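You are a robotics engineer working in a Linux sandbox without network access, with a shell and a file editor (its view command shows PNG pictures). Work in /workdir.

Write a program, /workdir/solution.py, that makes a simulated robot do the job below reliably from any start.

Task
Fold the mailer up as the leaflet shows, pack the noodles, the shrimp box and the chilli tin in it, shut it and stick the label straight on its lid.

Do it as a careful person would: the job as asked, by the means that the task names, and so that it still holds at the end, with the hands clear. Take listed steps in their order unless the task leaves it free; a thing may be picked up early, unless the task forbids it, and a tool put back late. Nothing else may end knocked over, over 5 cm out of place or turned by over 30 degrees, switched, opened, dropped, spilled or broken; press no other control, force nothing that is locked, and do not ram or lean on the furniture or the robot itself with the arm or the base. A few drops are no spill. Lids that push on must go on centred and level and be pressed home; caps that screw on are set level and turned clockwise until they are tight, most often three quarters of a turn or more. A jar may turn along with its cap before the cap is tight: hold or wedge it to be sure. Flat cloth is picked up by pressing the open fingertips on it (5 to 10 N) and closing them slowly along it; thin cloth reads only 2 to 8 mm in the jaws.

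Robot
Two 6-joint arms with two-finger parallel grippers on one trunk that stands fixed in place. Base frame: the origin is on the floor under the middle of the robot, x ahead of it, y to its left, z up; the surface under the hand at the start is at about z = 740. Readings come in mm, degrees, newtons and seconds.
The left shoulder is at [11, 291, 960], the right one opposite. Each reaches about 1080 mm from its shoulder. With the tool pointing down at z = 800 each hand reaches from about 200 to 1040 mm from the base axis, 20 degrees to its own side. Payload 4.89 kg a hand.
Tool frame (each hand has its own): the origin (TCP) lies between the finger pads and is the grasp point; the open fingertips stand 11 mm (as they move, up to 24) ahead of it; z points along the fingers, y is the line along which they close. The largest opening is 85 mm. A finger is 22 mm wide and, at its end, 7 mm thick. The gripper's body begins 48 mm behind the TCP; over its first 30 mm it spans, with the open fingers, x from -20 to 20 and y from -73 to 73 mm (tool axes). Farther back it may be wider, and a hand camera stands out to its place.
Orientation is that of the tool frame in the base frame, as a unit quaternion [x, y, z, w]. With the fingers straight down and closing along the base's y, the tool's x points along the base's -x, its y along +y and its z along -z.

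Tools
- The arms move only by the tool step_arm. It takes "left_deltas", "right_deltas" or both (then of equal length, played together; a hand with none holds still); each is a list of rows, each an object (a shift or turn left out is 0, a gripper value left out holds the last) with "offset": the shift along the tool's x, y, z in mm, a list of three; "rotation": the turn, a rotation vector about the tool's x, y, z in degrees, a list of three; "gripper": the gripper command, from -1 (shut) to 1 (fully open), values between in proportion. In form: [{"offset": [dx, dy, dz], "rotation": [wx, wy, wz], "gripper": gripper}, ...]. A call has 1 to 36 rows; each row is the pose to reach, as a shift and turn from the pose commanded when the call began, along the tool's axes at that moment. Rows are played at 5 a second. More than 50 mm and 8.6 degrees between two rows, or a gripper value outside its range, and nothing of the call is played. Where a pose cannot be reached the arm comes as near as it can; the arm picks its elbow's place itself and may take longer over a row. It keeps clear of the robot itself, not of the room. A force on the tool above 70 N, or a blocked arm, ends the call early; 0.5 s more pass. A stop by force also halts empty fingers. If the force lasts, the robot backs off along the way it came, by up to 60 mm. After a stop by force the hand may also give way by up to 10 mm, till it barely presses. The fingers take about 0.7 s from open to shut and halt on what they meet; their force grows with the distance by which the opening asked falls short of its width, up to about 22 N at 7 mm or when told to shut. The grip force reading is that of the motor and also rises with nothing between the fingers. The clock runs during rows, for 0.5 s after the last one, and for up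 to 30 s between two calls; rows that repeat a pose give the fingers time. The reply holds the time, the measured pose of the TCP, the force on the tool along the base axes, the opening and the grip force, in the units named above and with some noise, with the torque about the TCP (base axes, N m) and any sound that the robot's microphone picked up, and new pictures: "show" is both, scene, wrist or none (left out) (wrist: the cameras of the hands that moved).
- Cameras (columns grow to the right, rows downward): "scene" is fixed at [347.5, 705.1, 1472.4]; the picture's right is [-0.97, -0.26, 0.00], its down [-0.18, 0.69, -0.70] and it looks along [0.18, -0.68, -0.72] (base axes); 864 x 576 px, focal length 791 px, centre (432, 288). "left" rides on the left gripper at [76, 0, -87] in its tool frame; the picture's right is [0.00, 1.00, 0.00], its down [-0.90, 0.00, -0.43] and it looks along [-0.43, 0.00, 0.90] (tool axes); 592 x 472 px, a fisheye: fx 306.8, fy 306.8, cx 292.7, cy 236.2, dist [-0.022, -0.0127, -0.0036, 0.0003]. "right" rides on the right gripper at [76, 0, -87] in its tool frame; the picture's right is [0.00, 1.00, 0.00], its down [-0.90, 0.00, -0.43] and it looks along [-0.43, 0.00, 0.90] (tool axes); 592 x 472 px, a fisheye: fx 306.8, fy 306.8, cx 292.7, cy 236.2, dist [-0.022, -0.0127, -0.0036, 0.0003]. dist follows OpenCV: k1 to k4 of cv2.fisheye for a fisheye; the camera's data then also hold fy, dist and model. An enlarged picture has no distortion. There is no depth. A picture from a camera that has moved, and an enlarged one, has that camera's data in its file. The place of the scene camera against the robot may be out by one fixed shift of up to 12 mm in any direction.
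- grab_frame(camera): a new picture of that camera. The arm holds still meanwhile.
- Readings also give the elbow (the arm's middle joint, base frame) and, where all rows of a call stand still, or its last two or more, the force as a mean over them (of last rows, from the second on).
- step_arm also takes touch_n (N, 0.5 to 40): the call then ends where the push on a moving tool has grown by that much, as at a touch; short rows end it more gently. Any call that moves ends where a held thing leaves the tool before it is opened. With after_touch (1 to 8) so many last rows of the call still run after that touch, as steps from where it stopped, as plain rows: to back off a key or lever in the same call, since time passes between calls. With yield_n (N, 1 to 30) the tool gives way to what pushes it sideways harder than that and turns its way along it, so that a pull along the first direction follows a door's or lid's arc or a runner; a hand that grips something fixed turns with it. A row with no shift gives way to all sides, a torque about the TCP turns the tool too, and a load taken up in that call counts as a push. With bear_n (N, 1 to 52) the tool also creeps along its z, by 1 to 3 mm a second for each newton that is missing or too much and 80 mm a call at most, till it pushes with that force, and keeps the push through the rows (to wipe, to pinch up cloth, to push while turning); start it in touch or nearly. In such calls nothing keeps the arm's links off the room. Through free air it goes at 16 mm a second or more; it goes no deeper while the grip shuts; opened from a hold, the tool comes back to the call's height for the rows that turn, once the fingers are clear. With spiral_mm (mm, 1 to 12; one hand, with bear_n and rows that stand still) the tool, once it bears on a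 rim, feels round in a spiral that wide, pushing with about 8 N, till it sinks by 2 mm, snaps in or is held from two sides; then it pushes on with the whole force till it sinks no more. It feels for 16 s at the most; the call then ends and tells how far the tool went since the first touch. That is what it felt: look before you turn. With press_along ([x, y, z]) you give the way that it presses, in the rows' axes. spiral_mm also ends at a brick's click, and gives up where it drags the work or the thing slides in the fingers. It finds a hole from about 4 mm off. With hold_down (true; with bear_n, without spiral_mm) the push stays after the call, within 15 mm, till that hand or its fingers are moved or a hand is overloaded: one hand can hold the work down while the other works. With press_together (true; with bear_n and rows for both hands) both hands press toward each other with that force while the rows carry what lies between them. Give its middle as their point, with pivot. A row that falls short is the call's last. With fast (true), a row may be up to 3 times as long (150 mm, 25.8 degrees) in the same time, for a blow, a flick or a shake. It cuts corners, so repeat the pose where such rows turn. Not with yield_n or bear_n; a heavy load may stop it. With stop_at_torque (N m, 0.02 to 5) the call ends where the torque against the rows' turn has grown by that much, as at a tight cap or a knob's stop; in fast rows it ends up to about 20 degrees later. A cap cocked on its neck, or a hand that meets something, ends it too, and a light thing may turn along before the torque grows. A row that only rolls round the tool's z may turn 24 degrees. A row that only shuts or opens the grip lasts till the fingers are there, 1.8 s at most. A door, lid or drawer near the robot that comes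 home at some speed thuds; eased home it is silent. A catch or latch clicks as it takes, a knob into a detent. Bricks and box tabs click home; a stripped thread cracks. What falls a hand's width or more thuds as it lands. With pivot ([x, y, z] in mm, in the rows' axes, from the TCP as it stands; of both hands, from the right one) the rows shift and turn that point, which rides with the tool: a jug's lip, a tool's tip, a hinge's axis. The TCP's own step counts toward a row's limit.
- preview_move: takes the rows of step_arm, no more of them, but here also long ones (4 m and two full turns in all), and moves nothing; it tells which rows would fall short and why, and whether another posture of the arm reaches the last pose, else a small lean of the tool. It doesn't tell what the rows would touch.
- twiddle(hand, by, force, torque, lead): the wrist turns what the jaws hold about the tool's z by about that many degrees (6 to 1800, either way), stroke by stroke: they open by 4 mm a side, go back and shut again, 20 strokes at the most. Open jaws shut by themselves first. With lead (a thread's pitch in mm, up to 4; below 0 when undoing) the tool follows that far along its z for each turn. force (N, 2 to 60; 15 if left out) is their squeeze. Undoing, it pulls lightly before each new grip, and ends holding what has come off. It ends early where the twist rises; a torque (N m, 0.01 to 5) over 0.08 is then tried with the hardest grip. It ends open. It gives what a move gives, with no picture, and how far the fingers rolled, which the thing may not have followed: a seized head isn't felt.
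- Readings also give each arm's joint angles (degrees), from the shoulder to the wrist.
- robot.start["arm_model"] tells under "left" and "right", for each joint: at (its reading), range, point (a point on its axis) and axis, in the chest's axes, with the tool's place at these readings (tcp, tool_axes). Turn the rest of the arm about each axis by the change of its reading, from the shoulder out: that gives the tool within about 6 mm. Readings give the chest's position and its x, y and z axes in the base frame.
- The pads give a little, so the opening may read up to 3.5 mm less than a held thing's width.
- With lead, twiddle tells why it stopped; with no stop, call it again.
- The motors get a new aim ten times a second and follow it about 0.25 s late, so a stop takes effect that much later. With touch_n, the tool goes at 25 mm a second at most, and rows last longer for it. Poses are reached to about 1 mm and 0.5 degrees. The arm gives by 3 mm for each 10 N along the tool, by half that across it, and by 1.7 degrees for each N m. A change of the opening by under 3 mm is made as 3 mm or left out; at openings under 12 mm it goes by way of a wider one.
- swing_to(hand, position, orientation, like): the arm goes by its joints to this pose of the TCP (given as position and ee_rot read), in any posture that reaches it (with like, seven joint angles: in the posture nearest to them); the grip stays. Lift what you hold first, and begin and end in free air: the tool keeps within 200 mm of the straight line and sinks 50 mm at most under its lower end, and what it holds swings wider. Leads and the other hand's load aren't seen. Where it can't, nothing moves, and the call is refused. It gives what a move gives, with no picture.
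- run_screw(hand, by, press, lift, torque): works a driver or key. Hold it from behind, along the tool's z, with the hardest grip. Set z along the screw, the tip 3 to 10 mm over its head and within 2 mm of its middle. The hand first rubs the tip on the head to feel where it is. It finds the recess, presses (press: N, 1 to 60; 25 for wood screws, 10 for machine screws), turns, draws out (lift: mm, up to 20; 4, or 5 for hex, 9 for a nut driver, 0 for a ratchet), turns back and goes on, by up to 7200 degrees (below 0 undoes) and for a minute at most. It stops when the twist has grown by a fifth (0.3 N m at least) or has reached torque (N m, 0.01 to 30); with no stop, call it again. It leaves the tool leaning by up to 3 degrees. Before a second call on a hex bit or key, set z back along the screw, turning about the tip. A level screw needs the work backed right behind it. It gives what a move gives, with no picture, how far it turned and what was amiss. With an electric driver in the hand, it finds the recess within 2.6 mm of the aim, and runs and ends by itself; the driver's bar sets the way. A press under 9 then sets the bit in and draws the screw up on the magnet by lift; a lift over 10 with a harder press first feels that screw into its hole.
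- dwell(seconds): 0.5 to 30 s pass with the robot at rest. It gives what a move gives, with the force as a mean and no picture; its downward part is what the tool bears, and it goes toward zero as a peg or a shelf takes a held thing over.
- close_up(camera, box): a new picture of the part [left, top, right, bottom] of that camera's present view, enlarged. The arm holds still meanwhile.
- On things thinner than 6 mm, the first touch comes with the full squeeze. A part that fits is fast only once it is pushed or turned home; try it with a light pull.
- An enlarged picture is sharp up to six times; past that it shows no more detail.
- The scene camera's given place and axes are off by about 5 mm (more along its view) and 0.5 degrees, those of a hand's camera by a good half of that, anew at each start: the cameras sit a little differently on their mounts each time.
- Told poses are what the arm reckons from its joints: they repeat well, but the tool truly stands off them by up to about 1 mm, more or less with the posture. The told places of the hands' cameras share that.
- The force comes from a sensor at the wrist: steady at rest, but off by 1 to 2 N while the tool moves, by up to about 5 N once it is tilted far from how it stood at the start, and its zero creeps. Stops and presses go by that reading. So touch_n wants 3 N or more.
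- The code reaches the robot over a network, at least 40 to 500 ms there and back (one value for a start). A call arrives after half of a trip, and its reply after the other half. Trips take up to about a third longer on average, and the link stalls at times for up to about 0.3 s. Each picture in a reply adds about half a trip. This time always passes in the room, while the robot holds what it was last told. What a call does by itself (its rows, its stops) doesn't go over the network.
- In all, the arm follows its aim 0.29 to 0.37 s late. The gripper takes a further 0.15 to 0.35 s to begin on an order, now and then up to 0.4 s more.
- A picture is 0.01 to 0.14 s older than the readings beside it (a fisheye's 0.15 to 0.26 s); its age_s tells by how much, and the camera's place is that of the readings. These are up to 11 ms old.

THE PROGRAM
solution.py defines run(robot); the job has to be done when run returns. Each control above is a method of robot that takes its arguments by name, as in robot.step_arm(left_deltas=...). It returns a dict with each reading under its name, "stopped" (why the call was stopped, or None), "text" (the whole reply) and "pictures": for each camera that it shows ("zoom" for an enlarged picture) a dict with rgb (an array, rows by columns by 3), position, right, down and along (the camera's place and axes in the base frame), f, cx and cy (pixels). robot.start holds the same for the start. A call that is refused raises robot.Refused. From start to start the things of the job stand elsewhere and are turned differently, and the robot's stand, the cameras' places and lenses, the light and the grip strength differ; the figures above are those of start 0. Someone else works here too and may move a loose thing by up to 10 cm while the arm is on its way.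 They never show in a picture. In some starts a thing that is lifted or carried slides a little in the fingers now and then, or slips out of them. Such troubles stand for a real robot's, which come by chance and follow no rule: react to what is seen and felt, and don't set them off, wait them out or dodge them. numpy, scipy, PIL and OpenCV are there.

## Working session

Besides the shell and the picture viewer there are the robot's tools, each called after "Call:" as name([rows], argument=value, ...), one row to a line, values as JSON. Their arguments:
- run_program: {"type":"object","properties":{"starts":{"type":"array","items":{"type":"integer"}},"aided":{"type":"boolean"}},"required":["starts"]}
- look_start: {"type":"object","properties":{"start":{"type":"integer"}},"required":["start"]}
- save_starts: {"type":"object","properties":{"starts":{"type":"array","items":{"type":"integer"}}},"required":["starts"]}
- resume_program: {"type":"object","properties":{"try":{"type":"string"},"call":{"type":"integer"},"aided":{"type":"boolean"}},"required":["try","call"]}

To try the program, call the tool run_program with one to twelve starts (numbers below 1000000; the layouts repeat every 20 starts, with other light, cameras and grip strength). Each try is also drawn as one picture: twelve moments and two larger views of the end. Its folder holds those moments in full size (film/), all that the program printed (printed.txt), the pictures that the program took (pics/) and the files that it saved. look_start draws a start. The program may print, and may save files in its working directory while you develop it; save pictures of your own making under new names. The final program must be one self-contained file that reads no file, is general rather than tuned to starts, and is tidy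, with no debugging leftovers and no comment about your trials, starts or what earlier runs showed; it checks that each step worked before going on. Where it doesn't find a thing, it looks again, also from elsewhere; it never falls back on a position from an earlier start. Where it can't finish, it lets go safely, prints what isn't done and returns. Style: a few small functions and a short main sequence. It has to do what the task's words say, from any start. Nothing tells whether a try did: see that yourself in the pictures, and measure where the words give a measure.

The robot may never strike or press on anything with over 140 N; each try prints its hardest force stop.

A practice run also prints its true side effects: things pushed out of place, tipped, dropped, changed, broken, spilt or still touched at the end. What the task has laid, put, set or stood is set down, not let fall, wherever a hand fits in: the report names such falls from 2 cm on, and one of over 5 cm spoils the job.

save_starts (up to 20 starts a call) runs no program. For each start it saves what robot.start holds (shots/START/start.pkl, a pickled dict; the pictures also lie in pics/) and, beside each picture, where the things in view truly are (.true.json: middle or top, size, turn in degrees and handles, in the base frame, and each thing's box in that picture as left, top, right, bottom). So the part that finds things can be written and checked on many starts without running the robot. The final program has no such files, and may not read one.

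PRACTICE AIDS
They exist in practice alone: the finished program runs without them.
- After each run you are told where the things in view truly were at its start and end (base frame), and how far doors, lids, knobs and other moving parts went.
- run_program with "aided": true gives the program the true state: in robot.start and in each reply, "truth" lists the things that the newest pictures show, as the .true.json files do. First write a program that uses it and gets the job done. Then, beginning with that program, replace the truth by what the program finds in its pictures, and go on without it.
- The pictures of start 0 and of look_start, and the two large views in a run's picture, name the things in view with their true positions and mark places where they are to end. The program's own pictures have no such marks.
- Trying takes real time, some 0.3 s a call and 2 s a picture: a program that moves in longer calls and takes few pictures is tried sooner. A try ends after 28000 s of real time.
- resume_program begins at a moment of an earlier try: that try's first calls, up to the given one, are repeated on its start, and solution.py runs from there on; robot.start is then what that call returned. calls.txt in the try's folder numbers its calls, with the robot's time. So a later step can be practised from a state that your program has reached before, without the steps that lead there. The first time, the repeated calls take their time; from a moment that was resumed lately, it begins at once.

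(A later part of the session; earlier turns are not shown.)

```bash
cd /workdir && cat src/a_geometry.py src/b_mailer.py src/c_sight.py
```

```text
"""Fold a mailer, pack three goods in it, shut it and label it.

Lengths are in mm and angles in degrees. The mailer's own frame lies on the table under the
middle of its base, with u toward the lid, v to the left and h up.
"""
import re
from contextlib import suppress
from functools import partial
from itertools import product

import cv2
import numpy as np
from scipy.optimize import least_squares
from scipy.spatial.transform import Rotation

X, Y, Z = np.eye(3)
LEFT, RIGHT = 1, -1
NAME = {LEFT: 'left', RIGHT: 'right'}
TABLE = 740.0


class Failed(Exception):
    """A step did not work."""


# ---------------------------------------------------------------- geometry

def unit(v):
    v = np.asarray(v, float)
    return v / np.linalg.norm(v)


def spin(vector):
    """The rotation matrix of a rotation vector in degrees."""
    return cv2.Rodrigues(np.radians(np.asarray(vector, float)))[0]


def spin_of(R):
    return Rotation.from_matrix(R).as_rotvec(degrees=True)


def pose(p=(0, 0, 0), R=np.eye(3)):
    T = np.eye(4)
    T[:3, :3], T[:3, 3] = R, p
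    return T


def level(x, y, z, yaw):
    return pose((x, y, z), spin(yaw * Z))


def yaw_of(T):
    return np.degrees(np.arctan2(T[1, 0], T[0, 0]))


def inverse(T):
    return pose(-T[:3, 3] @ T[:3, :3], T[:3, :3].T)


def apply(T, points):
    return np.asarray(points, float) @ T[:3, :3].T + T[:3, 3]


def shift(T, d):
    return pose(T[:3, 3] + d, T[:3, :3])


def back(T, d):
    """A hand's pose drawn back along its fingers."""
    return shift(T, -d * T[:3, 2])


def about(point, vector):
    R = spin(vector)
    return pose(point - R @ point, R)


def blend(A, B, s):
    turn = spin(s * spin_of(A[:3, :3].T @ B[:3, :3]))
    return pose(A[:3, 3] + s * (B[:3, 3] - A[:3, 3]), A[:3, :3] @ turn)


def gap(A, B):
    """Distance and angle between two poses."""
    return np.linalg.norm(A[:3, 3] - B[:3, 3]), np.linalg.norm(spin_of(A[:3, :3].T @ B[:3, :3]))


def pointing(fingers, camera):
    """A hand's orientation from the way of its fingers and the side that its camera is on."""
    z = unit(fingers)
    x = unit(camera - z * (camera @ z))
    return np.column_stack([x, np.cross(z, x), z])


def tilted(du, dv, camera):
    """A hand that points down, its wrist leaning by these angles toward u and v."""
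    return pointing([-np.tan(np.radians(du)), -np.tan(np.radians(dv)), -1], camera)


def finger_reach(opening):
    return np.interp(opening, [20, 40, 60, 85], [24, 23, 19, 11])


def tips_at(point, R, opening=0):
    """The pose of a hand whose fingertips are centred on a point."""
    return pose(np.asarray(point, float) - finger_reach(opening) * R[:, 2], R)


# ---------------------------------------------------------------- the mailer

def mirrored(points):
    return points + [(u, -v) for u, v in reversed(points)]


def cut_blank():
    """Each panel's parent, a point of its crease, the way out from there, and its outline."""
    panels = {
        'base': (None, (0, 0), (1, 0), mirrored([(-61.3, 98.2), (61.3, 98.2)])),
        'front wall': ('base', (-61.3, 0), (-1, 0),
                       mirrored([(-61.3, 95), (-134.5, 95), (-134.5, 11), (-127, 8), (-124, 3)])),
        'back wall': ('base', (61.3, 0), (1, 0), mirrored([(61.3, 95), (134.5, 95)])),
        'lid': ('back wall', (134.5, 0), (1, 0), mirrored([(134.5, 87), (254.5, 87)])),
        'flap': ('lid', (254.5, 0), (1, 0),
                 mirrored([(254.5, 83), (300, 83), (312, 79), (319, 70), (321.5, 60)])),
    }
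    ear = [(65, 95), (64.5, 150), (67.5, 152.7), (116.8, 152.7), (130.3, 128), (132.8, 95)]
    wing = [(139, 87), (140.5, 100), (147, 115), (158, 127), (173, 140), (189, 151.4), (225.6, 151.4), (248.8, 87)]
    for s, side in NAME.items():
        for name, parent, v, outline in (
                ('front ear', 'front wall', 95, [(-u, v) for u, v in ear]),
                ('back ear', 'back wall', 95, ear),
                ('wing', 'lid', 87, wing),
                ('outer wall', 'base', 98.2, [(-63, 98.2), (-63, 171.3), (63, 171.3), (63, 98.2)]),
                ('wall top', f'{side} outer wall', 171.3,
                 [(-59.5, 171.3), (-59.5, 178.3), (59.5, 178.3), (59.5, 171.3)]),
                ('inner wall', f'{side} wall top', 178.3,
                 [(-59, 178.3), (-55.5, 250), (55.5, 250), (59, 178.3)])):
            panels[f'{side} {name}'] = (parent, (0, s * v), (0, s), [(u, s * v) for u, v in outline])
    return panels


PANELS = cut_blank()


class Mailer(dict):
    """The mailer's place and the angles of its folds. Its aims are those of the folds under way."""
    aims = {}


def placed(name, folds):
    """Carries a panel from the flat blank, with z = 0 in mid card, to the mailer's frame."""
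    parent, crease, out, _ = PANELS[name]
    if parent is None:
        return pose(1.5 * Z)
    axis = np.array([out[1], -out[0], 0])
    return placed(parent, folds) @ about(np.array([*crease, 0]), folds.get(name, 0) * axis)


def frame_of(state):
    return level(state['x'], state['y'], TABLE, state['yaw'])


def tipped(angle):
    """Tips the mailer back about the crease of its back wall."""
    return about(61.3 * X, angle * Y)


def rim_of(outline, pitch=5):
    """Points along an outline and, for each, the way out of it."""
    corners = np.array(outline, float)
    sense = np.sign(cv2.contourArea(np.float32(corners), oriented=True))
    points, outward = [], []
    for a, b in zip(corners, np.roll(corners, -1, 0)):
        n = max(1, round(np.linalg.norm(b - a) / pitch))
        points += [[*(a + (b - a) * (i + 0.5) / n), 0] for i in range(n)]
        outward += [sense * np.cross(unit([*(b - a), 0]), Z)] * n
    return np.array(points), np.array(outward)


RIMS = {name: rim_of(panel[3]) for name, panel in PANELS.items()}


# ---------------------------------------------------------------- seeing

WOOD = np.array([215, 175, 125])


def wide_areas(mask):
    """A mask without its thin and small parts."""
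    thick = cv2.morphologyEx(np.uint8(mask), cv2.MORPH_OPEN, np.ones((5, 5)))
    _, blobs, stats, _ = cv2.connectedComponentsWithStats(thick)
    return np.float32((blobs > 0) & (stats[blobs, cv2.CC_STAT_AREA] > 3000))


class View:
    """A picture from a hand's camera, with the error of its mount and the corners of the fingers in front of it."""

    def __init__(self, side, picture, mounts, fingers=()):
        self.side, self.lens, self.mounts = side, picture, mounts
        axes = np.column_stack([picture[k] for k in ('right', 'down', 'along')])
        self.told = pose(picture['position'], axes)
        self.rgb = cv2.GaussianBlur(np.float32(picture['rgb']), (0, 0), 0.7)
        r, g, b = cv2.split(self.rgb)
        self.tint = g - r
        self.green = np.float32((g - np.maximum(r, b)) / (g + 10) > 0.1)
        warm, vivid = (r > 1.06 * g) & (g > 1.12 * b) & (r > 60), (r - b) / (r + 1)
        self.wood = wide_areas(warm & (vivid > 0.65 * np.median(np.append(vivid[warm], 0))))
        self.balanced = self.rgb * np.float32(WOOD / np.median([WOOD, *self.rgb[self.wood > 0][::20]], 0))
        for finger, mask in product(fingers, (self.green, self.wood)):
            cv2.fillConvexPoly(mask, cv2.convexHull(np.int32(self.project(finger))), 0)

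    def camera(self, state=()):
        errors = {**self.mounts, **dict(state)}
        error = [errors.get((self.side, i), 0) for i in range(6)]
        return self.told @ pose(error[:3], spin(error[3:]))

    def project(self, points, state=()):
        p, lens = apply(inverse(self.camera(state)), points), self.lens
        radius = np.hypot(p[..., 0], p[..., 1]) + 1e-9
        angle = np.minimum(np.arctan2(radius, p[..., 2]), 1.35)
        scale = angle * np.polyval([*lens['dist'][::-1], 1], angle ** 2) / radius
        return p[..., :2] * scale[..., None] * [lens['f'], lens['fy']] + [lens['cx'], lens['cy']]

    def flattened(self, image, xs, ys, z):
        """An image of this view laid onto a level plane: rows along x, columns along y."""
        return sample(image, self.project(np.stack(np.meshgrid(xs, ys, [z], indexing='ij'), -1)[:, :, 0]))


def sample(image, pixels):
    pixels = np.float32(pixels)
    return cv2.remap(image, pixels[..., 0], pixels[..., 1], cv2.INTER_LINEAR)


def match_rim(view, state, carry, rim, outward, span, strength):
    """Pairs the points of a rim with the best edge within span pixels across it."""
    at, beyond, along = (view.project(apply(carry(state), rim + d), state)
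                         for d in (0, outward, np.cross(outward, Z)))
    normal = (along - at) @ [[0, 1], [-1, 0]]
    normal *= (np.sign(np.sum(normal * (beyond - at), 1)) / np.linalg.norm(normal, axis=1))[:, None]
    steps = np.arange(-span - 0.5, span + 0.6, 0.5)
    edge, allowed = strength(lambda d: at[:, None] + (steps[:, None] + d) * normal[:, None])
    before, here, after = edge[:, :-2], edge[:, 1:-1], edge[:, 2:]
    peaks = allowed[:, 1:-1] & (here >= before) & (here > after) & (here > 0)
    best = np.arange(len(rim)), np.argmax(peaks * here / (span + np.abs(steps[1:-1])), 1)
    bend = np.maximum(2 * here - before - after, 1e-6)
    offset = steps[1:-1][best[1]] + 0.25 * ((after - before) / bend)[best]
    found = peaks.any(1)
    return view, carry, rim[found], (at + offset[:, None] * normal)[found], normal[found]


def refine(views, state, spread, matcher, spans):
    """Fits the named parts of a state, each within about its spread, to the edges in the views.

    Returns the new state and how far, in pixels, each edge that was found misses it."""
    keys, sigma = list(spread), np.array(list(spread.values()), float)
    start = np.array([state.get(k, 0) for k in keys], float)

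    def state_at(x):
        return {**state, **dict(zip(keys, start + x * sigma))}

    def misses(x, matches):
        trial = state_at(x)
        return np.concatenate([0.7 * x] + [
            np.sum((view.project(apply(carry(trial), rim), trial) - seen) * normal, 1)
            for view, carry, rim, seen, normal in matches if len(rim)])

    x = np.zeros(len(keys))
    for span in spans:
        matches = [m for view in views for m in matcher(view, state_at(x), span)]
        x = least_squares(misses, x, args=(matches,), loss='cauchy', f_scale=span / 3, max_nfev=8).x
    return state_at(x), np.abs(misses(x, matches)[len(keys):])


def panel_pose(name, state):
    return frame_of(state) @ tipped(state.get('tip', 0)) @ placed(name, state)


def silhouette(view, state):
    mask = np.zeros(view.green.shape, np.float32)
    for name, (rim, _) in RIMS.items():
        outline = view.project(apply(panel_pose(name, state), rim), state)
        cv2.fillPoly(mask, [np.int32(np.round(outline * 16))], 1, shift=4)
    return mask


def mailer_edges(view, state, span):
    """Matches the mailer's silhouette to places where green card borders on the table."""
    covered = silhouette(view, state)

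    def strength(across):
        free = sample(covered, across(3).mean(1, keepdims=True)) < 0.5
        allowed = free & (sample(view.green, across(-2.5)) > 0.5) & (sample(view.wood, across(2.5)) > 0.5)
        return sample(view.tint, across(-0.5)) - sample(view.tint, across(0.5)), allowed

    for name, (rim, outward) in RIMS.items():
        carry = partial(panel_pose, name)
        face = np.sign(apply(inverse(carry(state)), view.camera(state)[:3, 3])[2])
        yield match_rim(view, state, carry, rim + 1.5 * face * Z, outward, span, strength)


def cover_green(views, state, spread):
    """Moves the named parts of a state until the silhouette covers green and leaves the wood."""
    def merit(trial):
        strain = sum(((trial.get(k, 0) - state.get(k, 0)) / s) ** 2 for k, s in spread.items())
        return sum(np.vdot(silhouette(v, trial), v.green - v.wood) for v in views) - 20 * strain

    best, top = state, merit(state)
    for stride in (2, 1, 0.5, 0.25, 0.1):
        for _ in range(12):
            before = best
            for key, way in product(spread, (stride, -stride)):
                trial = {**best, key: best.get(key, 0) + way * spread[key]}
                value = merit(trial)
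                if value > top:
                    best, top = trial, value
            if best is before:
                break
    return best


def misfit(views, state):
    """The share of the silhouette on which the pictures clearly disagree with a state."""
    wrong, area, near = 0, 1, np.ones((5, 5))
    for view in views:
        covered = silhouette(view, state)
        _, blobs = cv2.connectedComponents(np.uint8(view.green))
        card = view.green * np.isin(blobs, blobs[covered * view.green > 0])
        wrong += np.sum(cv2.erode(covered, near) * view.wood + (1 - cv2.dilate(covered, near)) * card)
        area += np.sum(covered * (view.green + view.wood))
    return wrong / area if area > 2000 else 1


def fit_mailer(views, guesses, spread):
    """The state of the mailer that the views show. It may have been moved since it was last seen."""
    near, wide = {'x': 8, 'y': 8, 'yaw': 3, **spread}, {'x': 60, 'y': 60, 'yaw': 15}
    rough = {k: v for k, v in near.items() if isinstance(k, str)}
    searches = (0, {}), (0, rough), (0, rough | wide), (35, rough | wide), (-35, rough | wide)
    fits = []
    for (turn, free), guess in product(searches, guesses):
        guess = cover_green(views, guess | {'yaw': guess['yaw'] + turn}, free)
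        fit, _ = refine(views, guess, near, mailer_edges, (10, 5, 3, 2))
        fits.append((misfit(views, fit), fit))
        if fits[-1][0] < 0.015:
            break
    wrong, fit = min(fits, key=lambda pair: pair[0])
    if wrong > 0.06:
        raise Failed('the mailer is not seen in the shape that it should have')
    return fit


def table_edge(views, beyond):
    """How far ahead the table begins, which is short of this x."""
    xs, ys, votes = np.arange(180, int(beyond)), np.arange(-300, 400, 5), 0
    for view in views:
        floor = np.float32(view.rgb.max(2) > 12) - view.wood - view.green
        before, after = (cv2.blur(view.flattened(image, xs + d, ys, TABLE), (1, 15))
                         for image, d in ((floor, -8), (view.wood, 7)))
        votes = votes + np.sum(np.clip(before + after - 1, 0, 1), 1)
    if votes.max() < 25:
        raise Failed("the table's edge is not seen")
    return xs[np.argmax(votes)]


# The goods: their size along u, v and h, the range of their hue and its least saturation.
GOODS = {
    'noodles': ((50, 120, 17), (300, 363), 0.1),
    'shrimp box': ((50, 85, 16), (15, 58), 0.46),
    'chilli tin': ((54, 54, 16), (350, 375), 0.2),
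}
BOARD, FEEDER = TABLE + 10, TABLE + 75
LABEL_RIM = rim_of(mirrored([(-46, 46), (46, 46)]))


def thing_frame(thing):
    return level(thing['x'], thing['y'], thing['z'], thing['yaw'])


def search(view, z, yaws, layers, near=None):
    """Slides stencils over images that are laid flat at height z; yields the best places in turn.

    A layer is an image, the region (a function of u and v) in which it counts, and its weight."""
    xs, ys = np.arange(290, 1000, 3), np.arange(-700, 700, 3)
    x, y = np.mgrid[-90:91:3, -90:91:3]
    flat, merit = [view.flattened(np.float32(image), xs, ys, z) for image, _, _ in layers], []
    for yaw in yaws:
        u, v, _ = np.moveaxis(np.stack([x, y, 0 * x], -1) @ spin(yaw * Z), -1, 0)
        merit.append(sum(weight * cv2.filter2D(image, -1, region(u, v) / region(u, v).sum())
                         for image, (_, region, weight) in zip(flat, layers)))
    merit = np.array(merit)
    if near:
        merit[:, np.hypot(xs[:, None] - near['x'], ys - near['y']) > 70] = -np.inf
    for _ in range(12):
        k, i, j = np.unravel_index(np.argmax(merit), merit.shape)
        yield {'x': xs[i], 'y': ys[j], 'z': z, 'yaw': yaws[k], 'merit': merit[k, i, j]}
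        merit[:, np.hypot(xs[:, None] - xs[i], ys - ys[j]) < 90] = -np.inf


def spot_good(name, view, floor=BOARD, tray=None):
    """Finds one of the goods by its colour, or None. In a tray, where there is no wood, it may look paler."""
    (depth, width, height), (low, high), pale = GOODS[name]
    hue, vivid, light = cv2.split(cv2.cvtColor(view.balanced / 255, cv2.COLOR_RGB2HSV))
    own = np.clip((vivid - pale * (0.3 if tray else 1)) / 0.12, 0, 1)
    own *= ((hue - low) % 360 < high - low) & (light > 0.25)
    striped = name == 'noodles'

    def out(u, v):
        return np.hypot(u, v) - 27 if depth == width else np.maximum(abs(u) - depth / 2, abs(v) - width / 2)

    def coloured(u, v):
        return (out(u, v) < 0) & (abs(v) >= 53 * striped)

    yaws = [0] if depth == width else range(-90, 90, 4)
    layers = [(own, coloured, 1), (own, lambda u, v: abs(out(u, v) - 9) < 6, -1)]
    thing = next(search(view, floor + height * (1 if striped else 0.6), yaws, layers, tray))
    return thing | {'z': floor} if thing['merit'] > 0.55 else None


def label_edges(view, label, span):
    """Matches the label's rim to places where white borders on something darker."""
    white = view.rgb.min(2)

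    def strength(across):
        edge = sample(white, across(-0.7)) - sample(white, across(0.7))
        return edge, edge > 8

    def carry(state):
        return thing_frame(state) @ pose(R=(1 + state.get('bloom', 0)) * np.eye(3))

    yield match_rim(view, label, carry, *LABEL_RIM, span, strength)


def settle_label(view, label):
    """The exact place of the label, if it lies about where it is expected, else None."""
    spread = {'x': 8, 'y': 8, 'yaw': 6, 'bloom': 0.02}
    fit, misses = refine([view], label, spread, label_edges, (10, 5, 2.5))
    return fit if np.sum(misses < 1) > 0.75 * len(LABEL_RIM[0]) and abs(fit['bloom']) < 0.08 else None


def spot_label(view):
    """Finds the white label that juts out from its dark feeder, or None."""
    def out(u, v):
        return np.maximum(abs(u), abs(v)) - 46

    white = np.where(view.rgb.max(2) > 12, view.rgb.min(2), 128)
    layers = [(white, lambda u, v: abs(out(u, v) + 4) < 4, 1), (white, lambda u, v: abs(out(u, v) - 4) < 4, -1)]
    for guess in search(view, FEEDER, range(-42, 43, 6), layers):
        label = guess['merit'] > 45 and settle_label(view, guess)
        if label:
            return label
    return None
```

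```bash
cd /workdir && cat src/d_arms.py src/e_look.py
```

```text
# ---------------------------------------------------------------- moving

DOWN = tilted(0, 0, -X)
CLEAR = TABLE + 325


def lean_and_heading(side, T):
    """A hand's lean, as a rotation vector, and its heading within the range of its wrist."""
    lean = np.cross(-Z, T[:3, 2])
    lean *= np.degrees(np.arctan2(np.linalg.norm(lean), -T[2, 2])) / (np.linalg.norm(lean) + 1e-9)
    dx, dy, _ = back(T, 242)[:3, 3] - [60, 420 * side, 0]
    arm = np.degrees(np.arctan2(dy, dx) + side * np.arcsin(min(1, 130 / np.hypot(dx, dy))))
    heading = yaw_of(spin(-lean) @ T[:3, :3] @ DOWN)
    return np.array([*lean, arm + (heading - arm + 180) % 360 - 180])


def flights(starts, goals):
    """Straight ways, in equally many steps, on which no wrist winds past its stop."""
    ends = {s: [np.r_[T[:3, 3], lean_and_heading(s, T)] for T in (starts[s], goals[s])] for s in goals}
    n = 1 + int(max(max(np.linalg.norm((b - a)[:3]) / 44, np.linalg.norm((b - a)[3:]) / 7.5)
                    for a, b in ends.values()))
    return {s: [pose(w[:3], spin(w[3:6]) @ spin(w[6] * Z) @ DOWN) for w in np.linspace(a, b, n + 1)[1:]]
            for s, (a, b) in ends.items()}


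def subdivided(starts, paths, step):
    """Equally long paths, cut into steps that the arms accept."""
    rows = {s: [] for s in paths}
    for ahead in zip(*paths.values()):
        legs = {s: (rows[s][-1] if rows[s] else starts[s], T) for s, T in zip(paths, ahead)}
        n = 1 + int(0.999 * max(np.max(np.divide(gap(A, B), (step, 8))) for A, B in legs.values()))
        for s, (A, B) in legs.items():
            rows[s] += [blend(A, B, (i + 1) / n) for i in range(n)]
    return rows


def deltas(start, poses, grip=None):
    jaws = {} if grip is None else {'gripper': float(grip / 42.5 - 1)}
    return [{'offset': D[:3, 3].tolist(), 'rotation': spin_of(D[:3, :3]).tolist(), **jaws}
            for D in inverse(start) @ np.array(poses)]


def raised(T, z):
    return shift(T, max(0, z - T[2, 3]) * Z)


class Arms:
    """The robot, moved by poses in the base frame."""

    def __init__(self, robot):
        self.robot, self.read = robot, dict(robot.start)
        self.goal = {side: self.at(side) for side in NAME}
        self.unsure, self.lifted, self.clicks = set(), set(), 0
        self.loads, self.mounts, self.seen = {}, {}, {}

    def call(self, control, **arguments):
        reply = getattr(self.robot, control)(**arguments)
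        self.read.update(reply)
        self.clicks += ''.join(re.findall('heard:.*', reply['text'])).count('click')
        return reply

    def get(self, side, reading):
        return np.array(self.read[f'{NAME[side]}_{reading}'])

    def at(self, side):
        return pose(self.get(side, 'position'), Rotation.from_quat(self.get(side, 'ee_rot')).as_matrix())

    def look(self, side):
        picture = self.call('grab_frame', camera=NAME[side])['pictures'][NAME[side]]
        opening = self.get(side, 'grip_width')
        finger = np.array([(x, opening / 2 + y, finger_reach(opening) + z) for x in (-13, 13)
                           for y, z in ((-2, 2), (11, 2), (-2, -60), (36, -60))])
        return View(side, picture, self.mounts, [apply(self.at(side), finger * (1, way, 1)) for way in (-1, 1)])

    def reaches(self, side, poses):
        rows = {f'{NAME[side]}_deltas': deltas(self.goal[side], poses)}
        return 'every row is in reach' in self.robot.preview_move(**rows)['text']

    def reckon(self, side):
        """Works out what a hand is told to hold, from where it is and how far it gives."""
        T, force = self.at(side), self.get(side, 'contact_force')
        if np.linalg.norm(force) < 3:
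            self.unsure.discard(side)
        else:
            T = shift(T, -0.15 * (force + T[:3, 2] * (T[:3, 2] @ force)))
        self.goal[side] = T

    def move(self, paths, step=45, grip=None, rest=0, **options):
        """Takes the hands through lists of poses. Returns whether a touch ended it."""
        paths = {s: [*path, *[path[-1]] * rest] for s, path in paths.items()}
        while all(paths.values()):
            rows = subdivided(self.goal, paths, step)
            reply = self.call('step_arm', **options, **{
                f'{NAME[s]}_deltas': deltas(self.goal[s], rows[s][:36], grip) for s in rows})
            stop, short = reply['stopped'] or '', 'out of reach' in reply['text']
            for side in rows:
                self.goal[side] = rows[side][:36][-1]
                if stop or short or 'bear_n' in options:
                    self.unsure.add(side)
                if side in self.unsure:
                    self.reckon(side)
            if 'as was asked' in stop:
                return True
            for side in self.loads:
                if 'left the tool' in stop and f'{NAME[side]} hand' in stop:
                    raise Failed(f'the {self.loads.pop(side)} slipped from the fingers')
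            if short or stop and 'left the tool' not in stop:
                raise Failed('a place is out of reach' if short else 'a hand met something')
            row = re.search(r'row (\d+)', stop)
            paths = {s: rows[s][max(1, int(row[1]) - 1) if row else 36:] for s in rows}
        return False

    def go(self, side, *poses, **options):
        return self.move({side: poses}, **options)

    def fly(self, goals, **options):
        return self.move(flights(self.goal, goals), **options)

    def travel(self, goals, z=CLEAR, **options):
        """Goes up, over everything that is lower than z, and down again."""
        up = {s: raised(self.goal[s], z) for s in goals}
        across = flights(up, {s: raised(T, z) for s, T in goals.items()})
        self.move({s: [up[s], *across[s], T] for s, T in goals.items()}, **options)

    def grip(self, side, opening, rest=2):
        self.go(side, self.goal[side], grip=opening, rest=rest)
        return self.get(side, 'grip_width')

    def rise(self, side, height):
        self.go(side, shift(self.goal[side], height * Z))

    def press(self, paths, newtons, **options):
        """Bears down with a force while the hands follow their paths."""
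        down = self.goal[min(paths)][:3, :3].T @ -Z
        self.move(paths, bear_n=newtons, press_along=down.tolist(), **options)

    def bear(self, side, newtons, rest=8, **options):
        self.press({side: [self.goal[side]]}, newtons, rest=rest, **options)

    def hold_down(self, side, T, newtons, above=18):
        """Lowers a hand onto what it meets at about this pose, and keeps that pressed down."""
        self.go(side, shift(T, above * Z))
        if not self.go(side, shift(T, -4 * Z), touch_n=4, step=3):
            raise Failed('there is nothing under the fingers')
        self.bear(side, newtons, hold_down=True)

    def pinch(self, side, T):
        """Slides the open fingers over a card and shuts them on it."""
        self.go(side, T, step=25)
        if not 1.5 < self.grip(side, 0, 3) < 5:
            raise Failed('the card is not between the fingers')
        self.loads[side] = 'card'

    def let_go(self, side, opening=30):
        self.loads.pop(side, None)
        self.grip(side, opening)
        self.go(side, back(self.goal[side], 70))
# ---------------------------------------------------------------- looking around

def watch_pose(box, side):
    return pose((box['x'], box['y'] + side * 170, TABLE + 370), tilted(0, side * 10, side * Y))


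def stand_by(arms, box, *sides):
    arms.travel({side: watch_pose(box, side) for side in sides})


def inspect(arms, box, sides):
    """Looks at the mailer, and notes its place and how far the folds under way have come."""
    views = [arms.look(side) for side in sides]
    spread = {name: 3 for name in ('back wall', 'front wall') if name in box} | dict.fromkeys(box.aims, 10)
    guesses = [box | {name: aim + lack * (box.get(name, 0) - aim) for name, aim in box.aims.items()}
               for lack in ((0, 1, 0.5) if box.aims else (0,))]
    box.update(fit_mailer(views, guesses, spread))
    box.aims = {}
    return frame_of(box)


def side_of(name):
    return LEFT if name == 'label' else RIGHT


def spot(name, view):
    return spot_label(view) if name == 'label' else spot_good(name, view)


def find(arms, name, views=()):
    """Finds a thing in pictures at hand, or else by looking over its side of the table."""
    side = side_of(name)
    places = [pose((x, side * y, CLEAR), DOWN) for x, y in ((380, 380), (520, 230), (640, 400), (380, 150))]
    for view in [*(v for v in views if v.side == side), *places]:
        if not isinstance(view, View):
            arms.travel({side: view})
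            view = arms.look(side)
        thing = spot(name, view)
        if thing:
            arms.seen[name] = thing
            return thing
    raise Failed(f'the {name} cannot be found')


def look_closely(arms, name, viewpoint, opening):
    """Goes to a viewpoint beside a thing, follows the thing if it has been moved, and returns its frame."""
    for _ in range(3):
        before = thing_frame(arms.seen[name])
        arms.travel({side_of(name): viewpoint(*before[:2, 3])}, grip=opening)
        now = thing_frame(find(arms, name, [arms.look(side_of(name))]))
        if gap(before, now)[0] < 20:
            break
    return now


def survey(arms, box):
    """Finds the flat blank, and on it how the cameras sit on their mounts.

    Returns where the table begins, and the range of y that is free between the goods and the feeder."""
    play = {(side, i): spread for side in NAME for i, spread in enumerate((3, 3, 4, 0.3, 0.3, 0.3))}
    arms.mounts.clear()
    arms.travel({side: pose((480, side * 170, TABLE + 370), DOWN) for side in NAME})
    far = [arms.look(side) for side in NAME]
    blank = fit_mailer(far, [{'x': 500, 'y': 0, 'yaw': 0}], play)
    stand_by(arms, blank, LEFT, RIGHT)
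    near = [arms.look(side) for side in NAME]
    blank = fit_mailer(far + near, [blank], play)
    arms.mounts.update({key: blank.pop(key) for key in play})
    box.update(blank)
    feeder = apply(thing_frame(find(arms, 'label', far)), [(-14, -59, 0), (97, -59, 0)])
    goods = max(find(arms, name, far)['y'] for name in GOODS)
    stand_by(arms, box, LEFT, RIGHT)
    return table_edge(near, box['x'] - 50), goods + 82, feeder[:, 1].min()
```

```bash
cd /workdir && cat src/f_tray.py
```

```text
# ---------------------------------------------------------------- folding the tray

def behind(name, folds, spot, R, edge=None, clear=0):
    """The pose of a shut hand, turned as R, whose tips lie behind a spot of a panel.

    Where the fingers point away from the panel, they reach round the given point of its edge."""
    P = placed(name, folds)
    normal, fingers, point = P[:3, 2], R[:, 2], apply(P, [*spot, -1.5])
    if edge is not None and fingers @ normal < 0:
        corner = apply(P, [*edge, -1.5])
        along = unit(np.cross(normal, point - corner))
        inward = unit(fingers - (fingers @ along) * along)
        point, normal = corner + np.linalg.norm(point - corner) * inward, np.cross(inward, along)
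    x, y, z = np.abs(normal @ R)
    return tips_at(point - (max(11 * x + 6.5 * y, 7 * x + 12.5 * y - 7 * z) + clear) * normal, R)


def hold_mailer(arms, box, side, spot, R, opening, newtons):
    """Holds the mailer down at a spot, while the other hand watches where it really is."""
    tips = tips_at(spot, R, opening)
    arms.travel({side: frame_of(box) @ shift(tips, 70 * Z)}, grip=opening)
    arms.hold_down(side, inspect(arms, box, [-side]) @ tips, newtons)


def slide_blank(arms, box, x, y):
    """Drags the flat blank, under both hands, to a place where it lies square."""
    tips = {side: tips_at((0, side * 135, 3), tilted(0, side * 10, side * Y)) for side in NAME}
    arms.travel({side: frame_of(box) @ shift(T, 130 * Z) for side, T in tips.items()}, grip=0)
    B, goal = inspect(arms, box, NAME), level(x, y, TABLE, 0)
    for side, T in tips.items():
        arms.hold_down(side, B @ T, 10)
    for _ in range(6):
        way = [blend(B, goal, share) @ inverse(B) for share in np.linspace(0, 1, 5)]
        arms.press({side: [T @ arms.goal[side] for T in way] for side in NAME}, 10, step=8)
        B = inspect(arms, box, NAME)
        if abs(box['x'] - x) < 4 and abs(box['y'] - y) < 8 and abs(box['yaw']) < 2.5:
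            return stand_by(arms, box, LEFT, RIGHT)
    raise Failed('the blank does not slide to its place')


def fold_front(arms, box, edge, y):
    """Lets the front wall jut over the table's edge, and folds it from below, well past upright."""
    flat = box.get('front wall', 0) < 30
    if flat:
        slide_blank(arms, box, edge + 110, y)
    hold_mailer(arms, box, LEFT, (22, 30, 8), tilted(28, 0, X), 85, 35)
    if flat and not 100 < box['x'] - edge < 117:
        raise Failed('the blank has left the edge')

    def pushed(angle):
        return frame_of(box) @ behind('front wall', {'front wall': angle}, (-118, -30), tilted(-18, 0, X),
                                      (-134.5, -30))

    start = 0 if flat else box['front wall'] - 15
    arms.travel({RIGHT: shift(pushed(start), (-8, 0, 30))}, z=TABLE + 120, grip=0)
    if arms.go(RIGHT, shift(pushed(start), (-8, 0, -3)), step=4, touch_n=8):
        raise Failed('the fingers do not get under the front wall')
    box.aims = {'front wall': 83, 'left front ear': -28, 'right front ear': -28}
    arms.go(RIGHT, *map(pushed, np.linspace(start, 130, 23)))
    for _ in range(3):
        jammed = arms.go(RIGHT, *map(pushed, range(135, 164, 4)), step=2, touch_n=24, rest=3)
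        arms.go(RIGHT, pushed(130))
        if not jammed:
            break
    arms.go(RIGHT, *map(pushed, range(120, 59, -10)))
    stand_by(arms, box, LEFT, RIGHT)
    inspect(arms, box, NAME)
    if box['front wall'] < 70:
        raise Failed('the front wall does not stay up')


def front_grip(side, angle, tilt=30):
    """A hand that pinches the front wall from above, on its own side, and leans with it by 15 degrees at most."""
    P = placed('front wall', {'front wall': max(angle, 75)})
    R = pointing(spin(-side * tilt * P[:3, 2]) @ P[:3, 0], side * Y)
    return tips_at(apply(P, [-107, side * 45, 0]) - max(0, 75 - angle) * X, R)


def kink_back(arms, box, x):
    """Lifts the base against the back wall, so that the lid will stand off the table, and sets it down at x."""
    hold_mailer(arms, box, LEFT, (100, 30, 5), tilted(18, 18, X + Y), 0, 20)
    grip = front_grip(RIGHT, box['front wall'], 0)

    def lifted(angle):
        return frame_of(box) @ tipped(angle) @ about(-61.3 * X, -angle / 2 * Y) @ grip

    arms.travel({RIGHT: back(lifted(0), 70)}, grip=36)
    arms.pinch(RIGHT, lifted(0))
    box.aims = {'tip': 14, 'back wall': 14, 'front wall': 76}
    arms.go(RIGHT, *map(lifted, np.linspace(5, 44, 9)), rest=4)
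    arms.go(RIGHT, *map(lifted, (38, 34, 30, 26)))
    arms.rise(LEFT, 120)
    arms.go(RIGHT, *map(lifted, range(25, -1, -5)))
    box['x'] = x
    arms.go(RIGHT, lifted(0), step=15, rest=2)
    arms.let_go(RIGHT)
    stand_by(arms, box, LEFT, RIGHT)
    inspect(arms, box, NAME)


def behind_lid(angle, u=117, v=-10, du=26, dv=26):
    """The shut left hand behind a spot of the back wall, the lid or the flap, which stand at an angle."""
    return behind('flap', {'back wall': angle}, (u, v), tilted(du, dv, -Y), (u, 83))


def behind_flap(angle, aside=0):
    T = behind_lid(angle, 285, np.interp(angle, [10, 22, 65, 100], [65, 35, 35, 65]), 0, 55)
    return shift(T, aside * (np.interp(angle, [10, 22], [50, 80]) * Y + 10 * Z))


def swing_lid(arms, box, spot, R, newtons):
    """While the right hand holds the blank at a spot, the left gets under the flap and swings it past upright."""
    hold_mailer(arms, box, RIGHT, spot, R, 85, newtons)
    box['tip'], box.aims = 0, {'back wall': box['back wall']}
    B = inspect(arms, box, [LEFT])
    if box['back wall'] < 9:
        raise Failed('the lid still lies flat')
    start = max(0.85 * box['back wall'] - 2, 7)
    arms.travel({LEFT: B @ behind_flap(start, aside=1)}, grip=0)
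    arms.go(LEFT, B @ behind_flap(start), step=20)
    box.aims = {'tip': 0, 'back wall': 48}
    arms.go(LEFT, *(B @ behind_flap(angle) for angle in np.linspace(start, 100, 19)))
    return B


def raise_lid(arms, box):
    """Breaks in the crease of the back wall, for which the base itself has to be held down."""
    B = swing_lid(arms, box, (0, -30, 3), tilted(-10, 0, -X), 35)
    arms.go(LEFT, *(B @ behind_flap(angle) for angle in range(95, 34, -10)), B @ behind_flap(35, aside=1))
    stand_by(arms, box, LEFT, RIGHT)
    inspect(arms, box, NAME)
    if box['back wall'] < 30:
        raise Failed('the lid does not come up')


def fold_back(arms, box, x):
    """Presses the back wall well past upright, with the holding hand out of the lid's way."""
    if box.get('back wall', 0) < 9:
        kink_back(arms, box, x)
    if box['back wall'] < 30:
        raise_lid(arms, box)
    B = swing_lid(arms, box, (0, -215, 3), tilted(0, -8, -Y), 25)
    stages = (100, 285, 65, 0, 55), (125, 285, 50, 26, 26), (132, 117, -10, 26, 26)
    box.aims = {'back wall': 88, 'front wall': 80, 'left back ear': -19, 'right back ear': -19}
    arms.go(LEFT, *(B @ behind_lid(*stage) for a, b in zip(stages, stages[1:]) for stage in np.linspace(a, b, 8)[1:]))
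    arms.go(LEFT, *(B @ behind_lid(angle) for angle in range(134, 165, 3)))
    arms.call('dwell', seconds=4)
    arms.go(LEFT, *(B @ behind_lid(t, du=np.interp(t, [110, 150], [52, 26]), dv=np.interp(t, [110, 150], [33, 26]))
                    for t in range(150, 79, -5)))
    arms.go(LEFT, B @ tips_at((135, 40, 100), tilted(20, 26, -Y)), B @ tips_at((110, 230, 160), tilted(0, 10, -Y)))
    stand_by(arms, box, LEFT, RIGHT)
    inspect(arms, box, NAME)
    if box['back wall'] < 78:
        raise Failed('the back wall does not stay up')


def lead_mailer(arms, box, side, x, y):
    """Takes the mailer by its front wall, holds that upright, and slides it to a place."""
    B = frame_of(box)
    arms.travel({side: back(B @ front_grip(side, box['front wall']), 70)}, grip=36)
    arms.pinch(side, inspect(arms, box, [-side]) @ front_grip(side, box['front wall']))
    arms.go(side, level(x, y, TABLE - 1, 0) @ front_grip(side, 88), step=20)
    box.update({'x': x, 'y': y, 'yaw': 0, 'front wall': 88})


def fold_ear(arms, box, side, end):
    """Pushes an ear round until it all but lies on its wall; it springs back to a right angle."""
    name, B = f"{NAME[side]} {'back' if end > 0 else 'front'} ear", frame_of(box)

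    def pushed(angle, clear=0):
        if end > 0:
            du, dv = np.interp(angle, [0, 20, 70], [12, 8, -20]), np.interp(angle, [55, 100, 130], [52, 20, 8])
        else:
            du, dv = np.interp(angle, [0, 90, 160], [-14, 0, 12]), np.interp(angle, [90, 130], [15, 5])
        folds = {**box, name: angle, 'back wall': box['back wall'] - np.interp(angle, [90, 160], [2, 8])}
        return B @ behind(name, folds, (end * 87, side * 137), tilted(du, side * dv, -X), clear=clear)

    start = pushed(box[name] - 4, 8)
    arms.travel({side: shift(back(start, 90), 30 * Z)}, z=TABLE + 120, grip=0)
    arms.go(side, back(start, 60), start, step=30)
    box.aims = {name: 88}
    arms.go(side, *map(pushed, np.linspace(box[name] - 4, 168, 21)), rest=2)
    arms.go(side, *(pushed(angle, (168 - angle) / 10) for angle in range(153, 104, -15)))
    arms.rise(side, 90)
    box.update(box.aims)


def side_folds(side, outer, inner=0):
    """The folds of a side, of which the inner wall is rolled over by this angle."""
    return {f'{NAME[side]} {panel}': angle
            for panel, angle in (('outer wall', outer), ('wall top', inner / 2), ('inner wall', inner / 2))}


def is_locked(box, side):
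    return box.get(f'{NAME[side]} inner wall') == 90


def under_side(side, angle, tip=0, clear=0):
    """A shut hand under a side that is raised by an angle, while the mailer is tipped back."""
    R = tipped(-tip)[:3, :3] @ tilted(0, side * np.interp(angle, [60, 90], [42, 30]), -X)
    u, v = np.interp(angle, [15, 80], [-36, -10]), np.interp(angle, [0, 60], [220, 226])
    return tipped(tip) @ behind(f'{NAME[side]} inner wall', side_folds(side, angle), (u, side * v), R,
                                (u, side * 251), clear)


def raise_side(arms, B, side):
    """The holding hand tips the mailer, so that the other gets under a side and can raise it."""
    grip, start = inverse(B) @ arms.goal[-side], B @ under_side(side, 0, 30, 5)
    arms.fly({side: shift(back(start, 45), 60 * Z)})
    arms.go(-side, *(B @ tipped(tip) @ grip for tip in range(5, 31, 5)))
    if arms.go(side, back(start, 45), start, step=5, touch_n=15):
        raise Failed(f'something is in the way beside the {NAME[side]} wall')
    shares = np.linspace(0, 1, 9)[1:]
    arms.move({-side: [B @ tipped(30 - 30 * s) @ grip for s in shares],
               side: [B @ under_side(side, 21 * s, 30 - 30 * s) for s in shares]})
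    arms.go(side, *(B @ under_side(side, angle) for angle in np.linspace(21, 80, 10)))


def nudge_lid(arms, B, side):
    """Pushes the lid upright by its wing, so that the back ear lies level beside the raised side."""
    def pushed(angle, v=138):
        return B @ behind(f'{NAME[side]} wing', {'back wall': angle}, (205, side * v), tilted(10, side * 50, -X))

    below = B @ under_side(side, 28, 0, 12)
    arms.go(side, *(B @ under_side(side, angle) for angle in (90, 75, 60, 45)), below, back(below, 75),
            pushed(58, 250), pushed(58), *map(pushed, (66, 71, 77, 82, 88, 93, 85, 77)), pushed(77, 250),
            back(below, 75), below, *(B @ under_side(side, angle) for angle in np.linspace(35, 80, 7)))


def roll_side(arms, B, side):
    """Rolls the inner wall over the ears with the open hand, and presses its tabs into their slots."""
    def rolled(angle):
        R = tilted(np.interp(angle, [30, 135], [0, -30]), side * np.interp(angle, [0, 60], [20, 0]), -X)
        P = placed(f'{NAME[side]} inner wall', side_folds(side, 90, angle))
        point = apply(P, [np.interp(angle, [30, 135], [-5, 5]), side * 230, -1.5])
        corners = np.array([[x, -side * y, 11] for x in (-11, 11) for y in (42.5, 49.5)]) @ R.T
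        return B @ pose(point - corners[np.argmax(corners @ P[:3, 2])] * [0, 1, 1] - 11 * R[0, 2] * X, R)

    def astride(v, h):
        return B @ tips_at((22, side * v, h), tilted(-30, 0, -X))

    clicks = arms.clicks
    arms.go(side, rolled(45), step=15)
    arms.grip(side, 85, 1)
    arms.go(side, *map(rolled, range(60, 136, 15)), astride(94.7, 28))
    arms.go(-side, shift(B @ about(-61.3 * X, 4 * Y) @ inverse(B) @ arms.goal[-side], -Z))
    for newtons in (45, 52, 52, 52):
        arms.go(side, astride(94.7, 20))
        arms.grip(side, 26, 1)
        arms.go(side, *(astride(v, h) for v, h in ((99, 24), (102, 28), (105, 32), (105, 35))), step=3, rest=1)
        arms.go(side, astride(95, 35), grip=0, rest=3)
        arms.grip(side, 24, 1)
        arms.go(side, astride(95, 23), rest=1)
        arms.grip(side, 0, 3)
        arms.bear(side, newtons, 10)
        arms.bear(side, newtons, 14, grip=13)
        arms.go(side, shift(arms.at(side), Z), grip=40, rest=2)
        if arms.clicks > clicks:
            return arms.rise(side, 80)
    raise Failed(f'the {NAME[side]} tabs do not click in')


def fold_side(arms, box, side, x, y):
    """Turns in the ears of one side and locks its double wall over them."""
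    if is_locked(box, side):
        return
    lead_mailer(arms, box, -side, x, y)
    stand_by(arms, box, side)
    B = inspect(arms, box, [side])
    for end in (1, -1):
        fold_ear(arms, box, side, end)
    box.aims = side_folds(side, 45)
    raise_side(arms, B, side)
    if not is_locked(box, -side):
        nudge_lid(arms, B, side)
    roll_side(arms, B, side)
    box.update(side_folds(side, 90, 180))
    box.aims = {'back wall': 89, 'front wall': 90}
    arms.let_go(-side)
    stand_by(arms, box, LEFT, RIGHT)
    inspect(arms, box, NAME)
```

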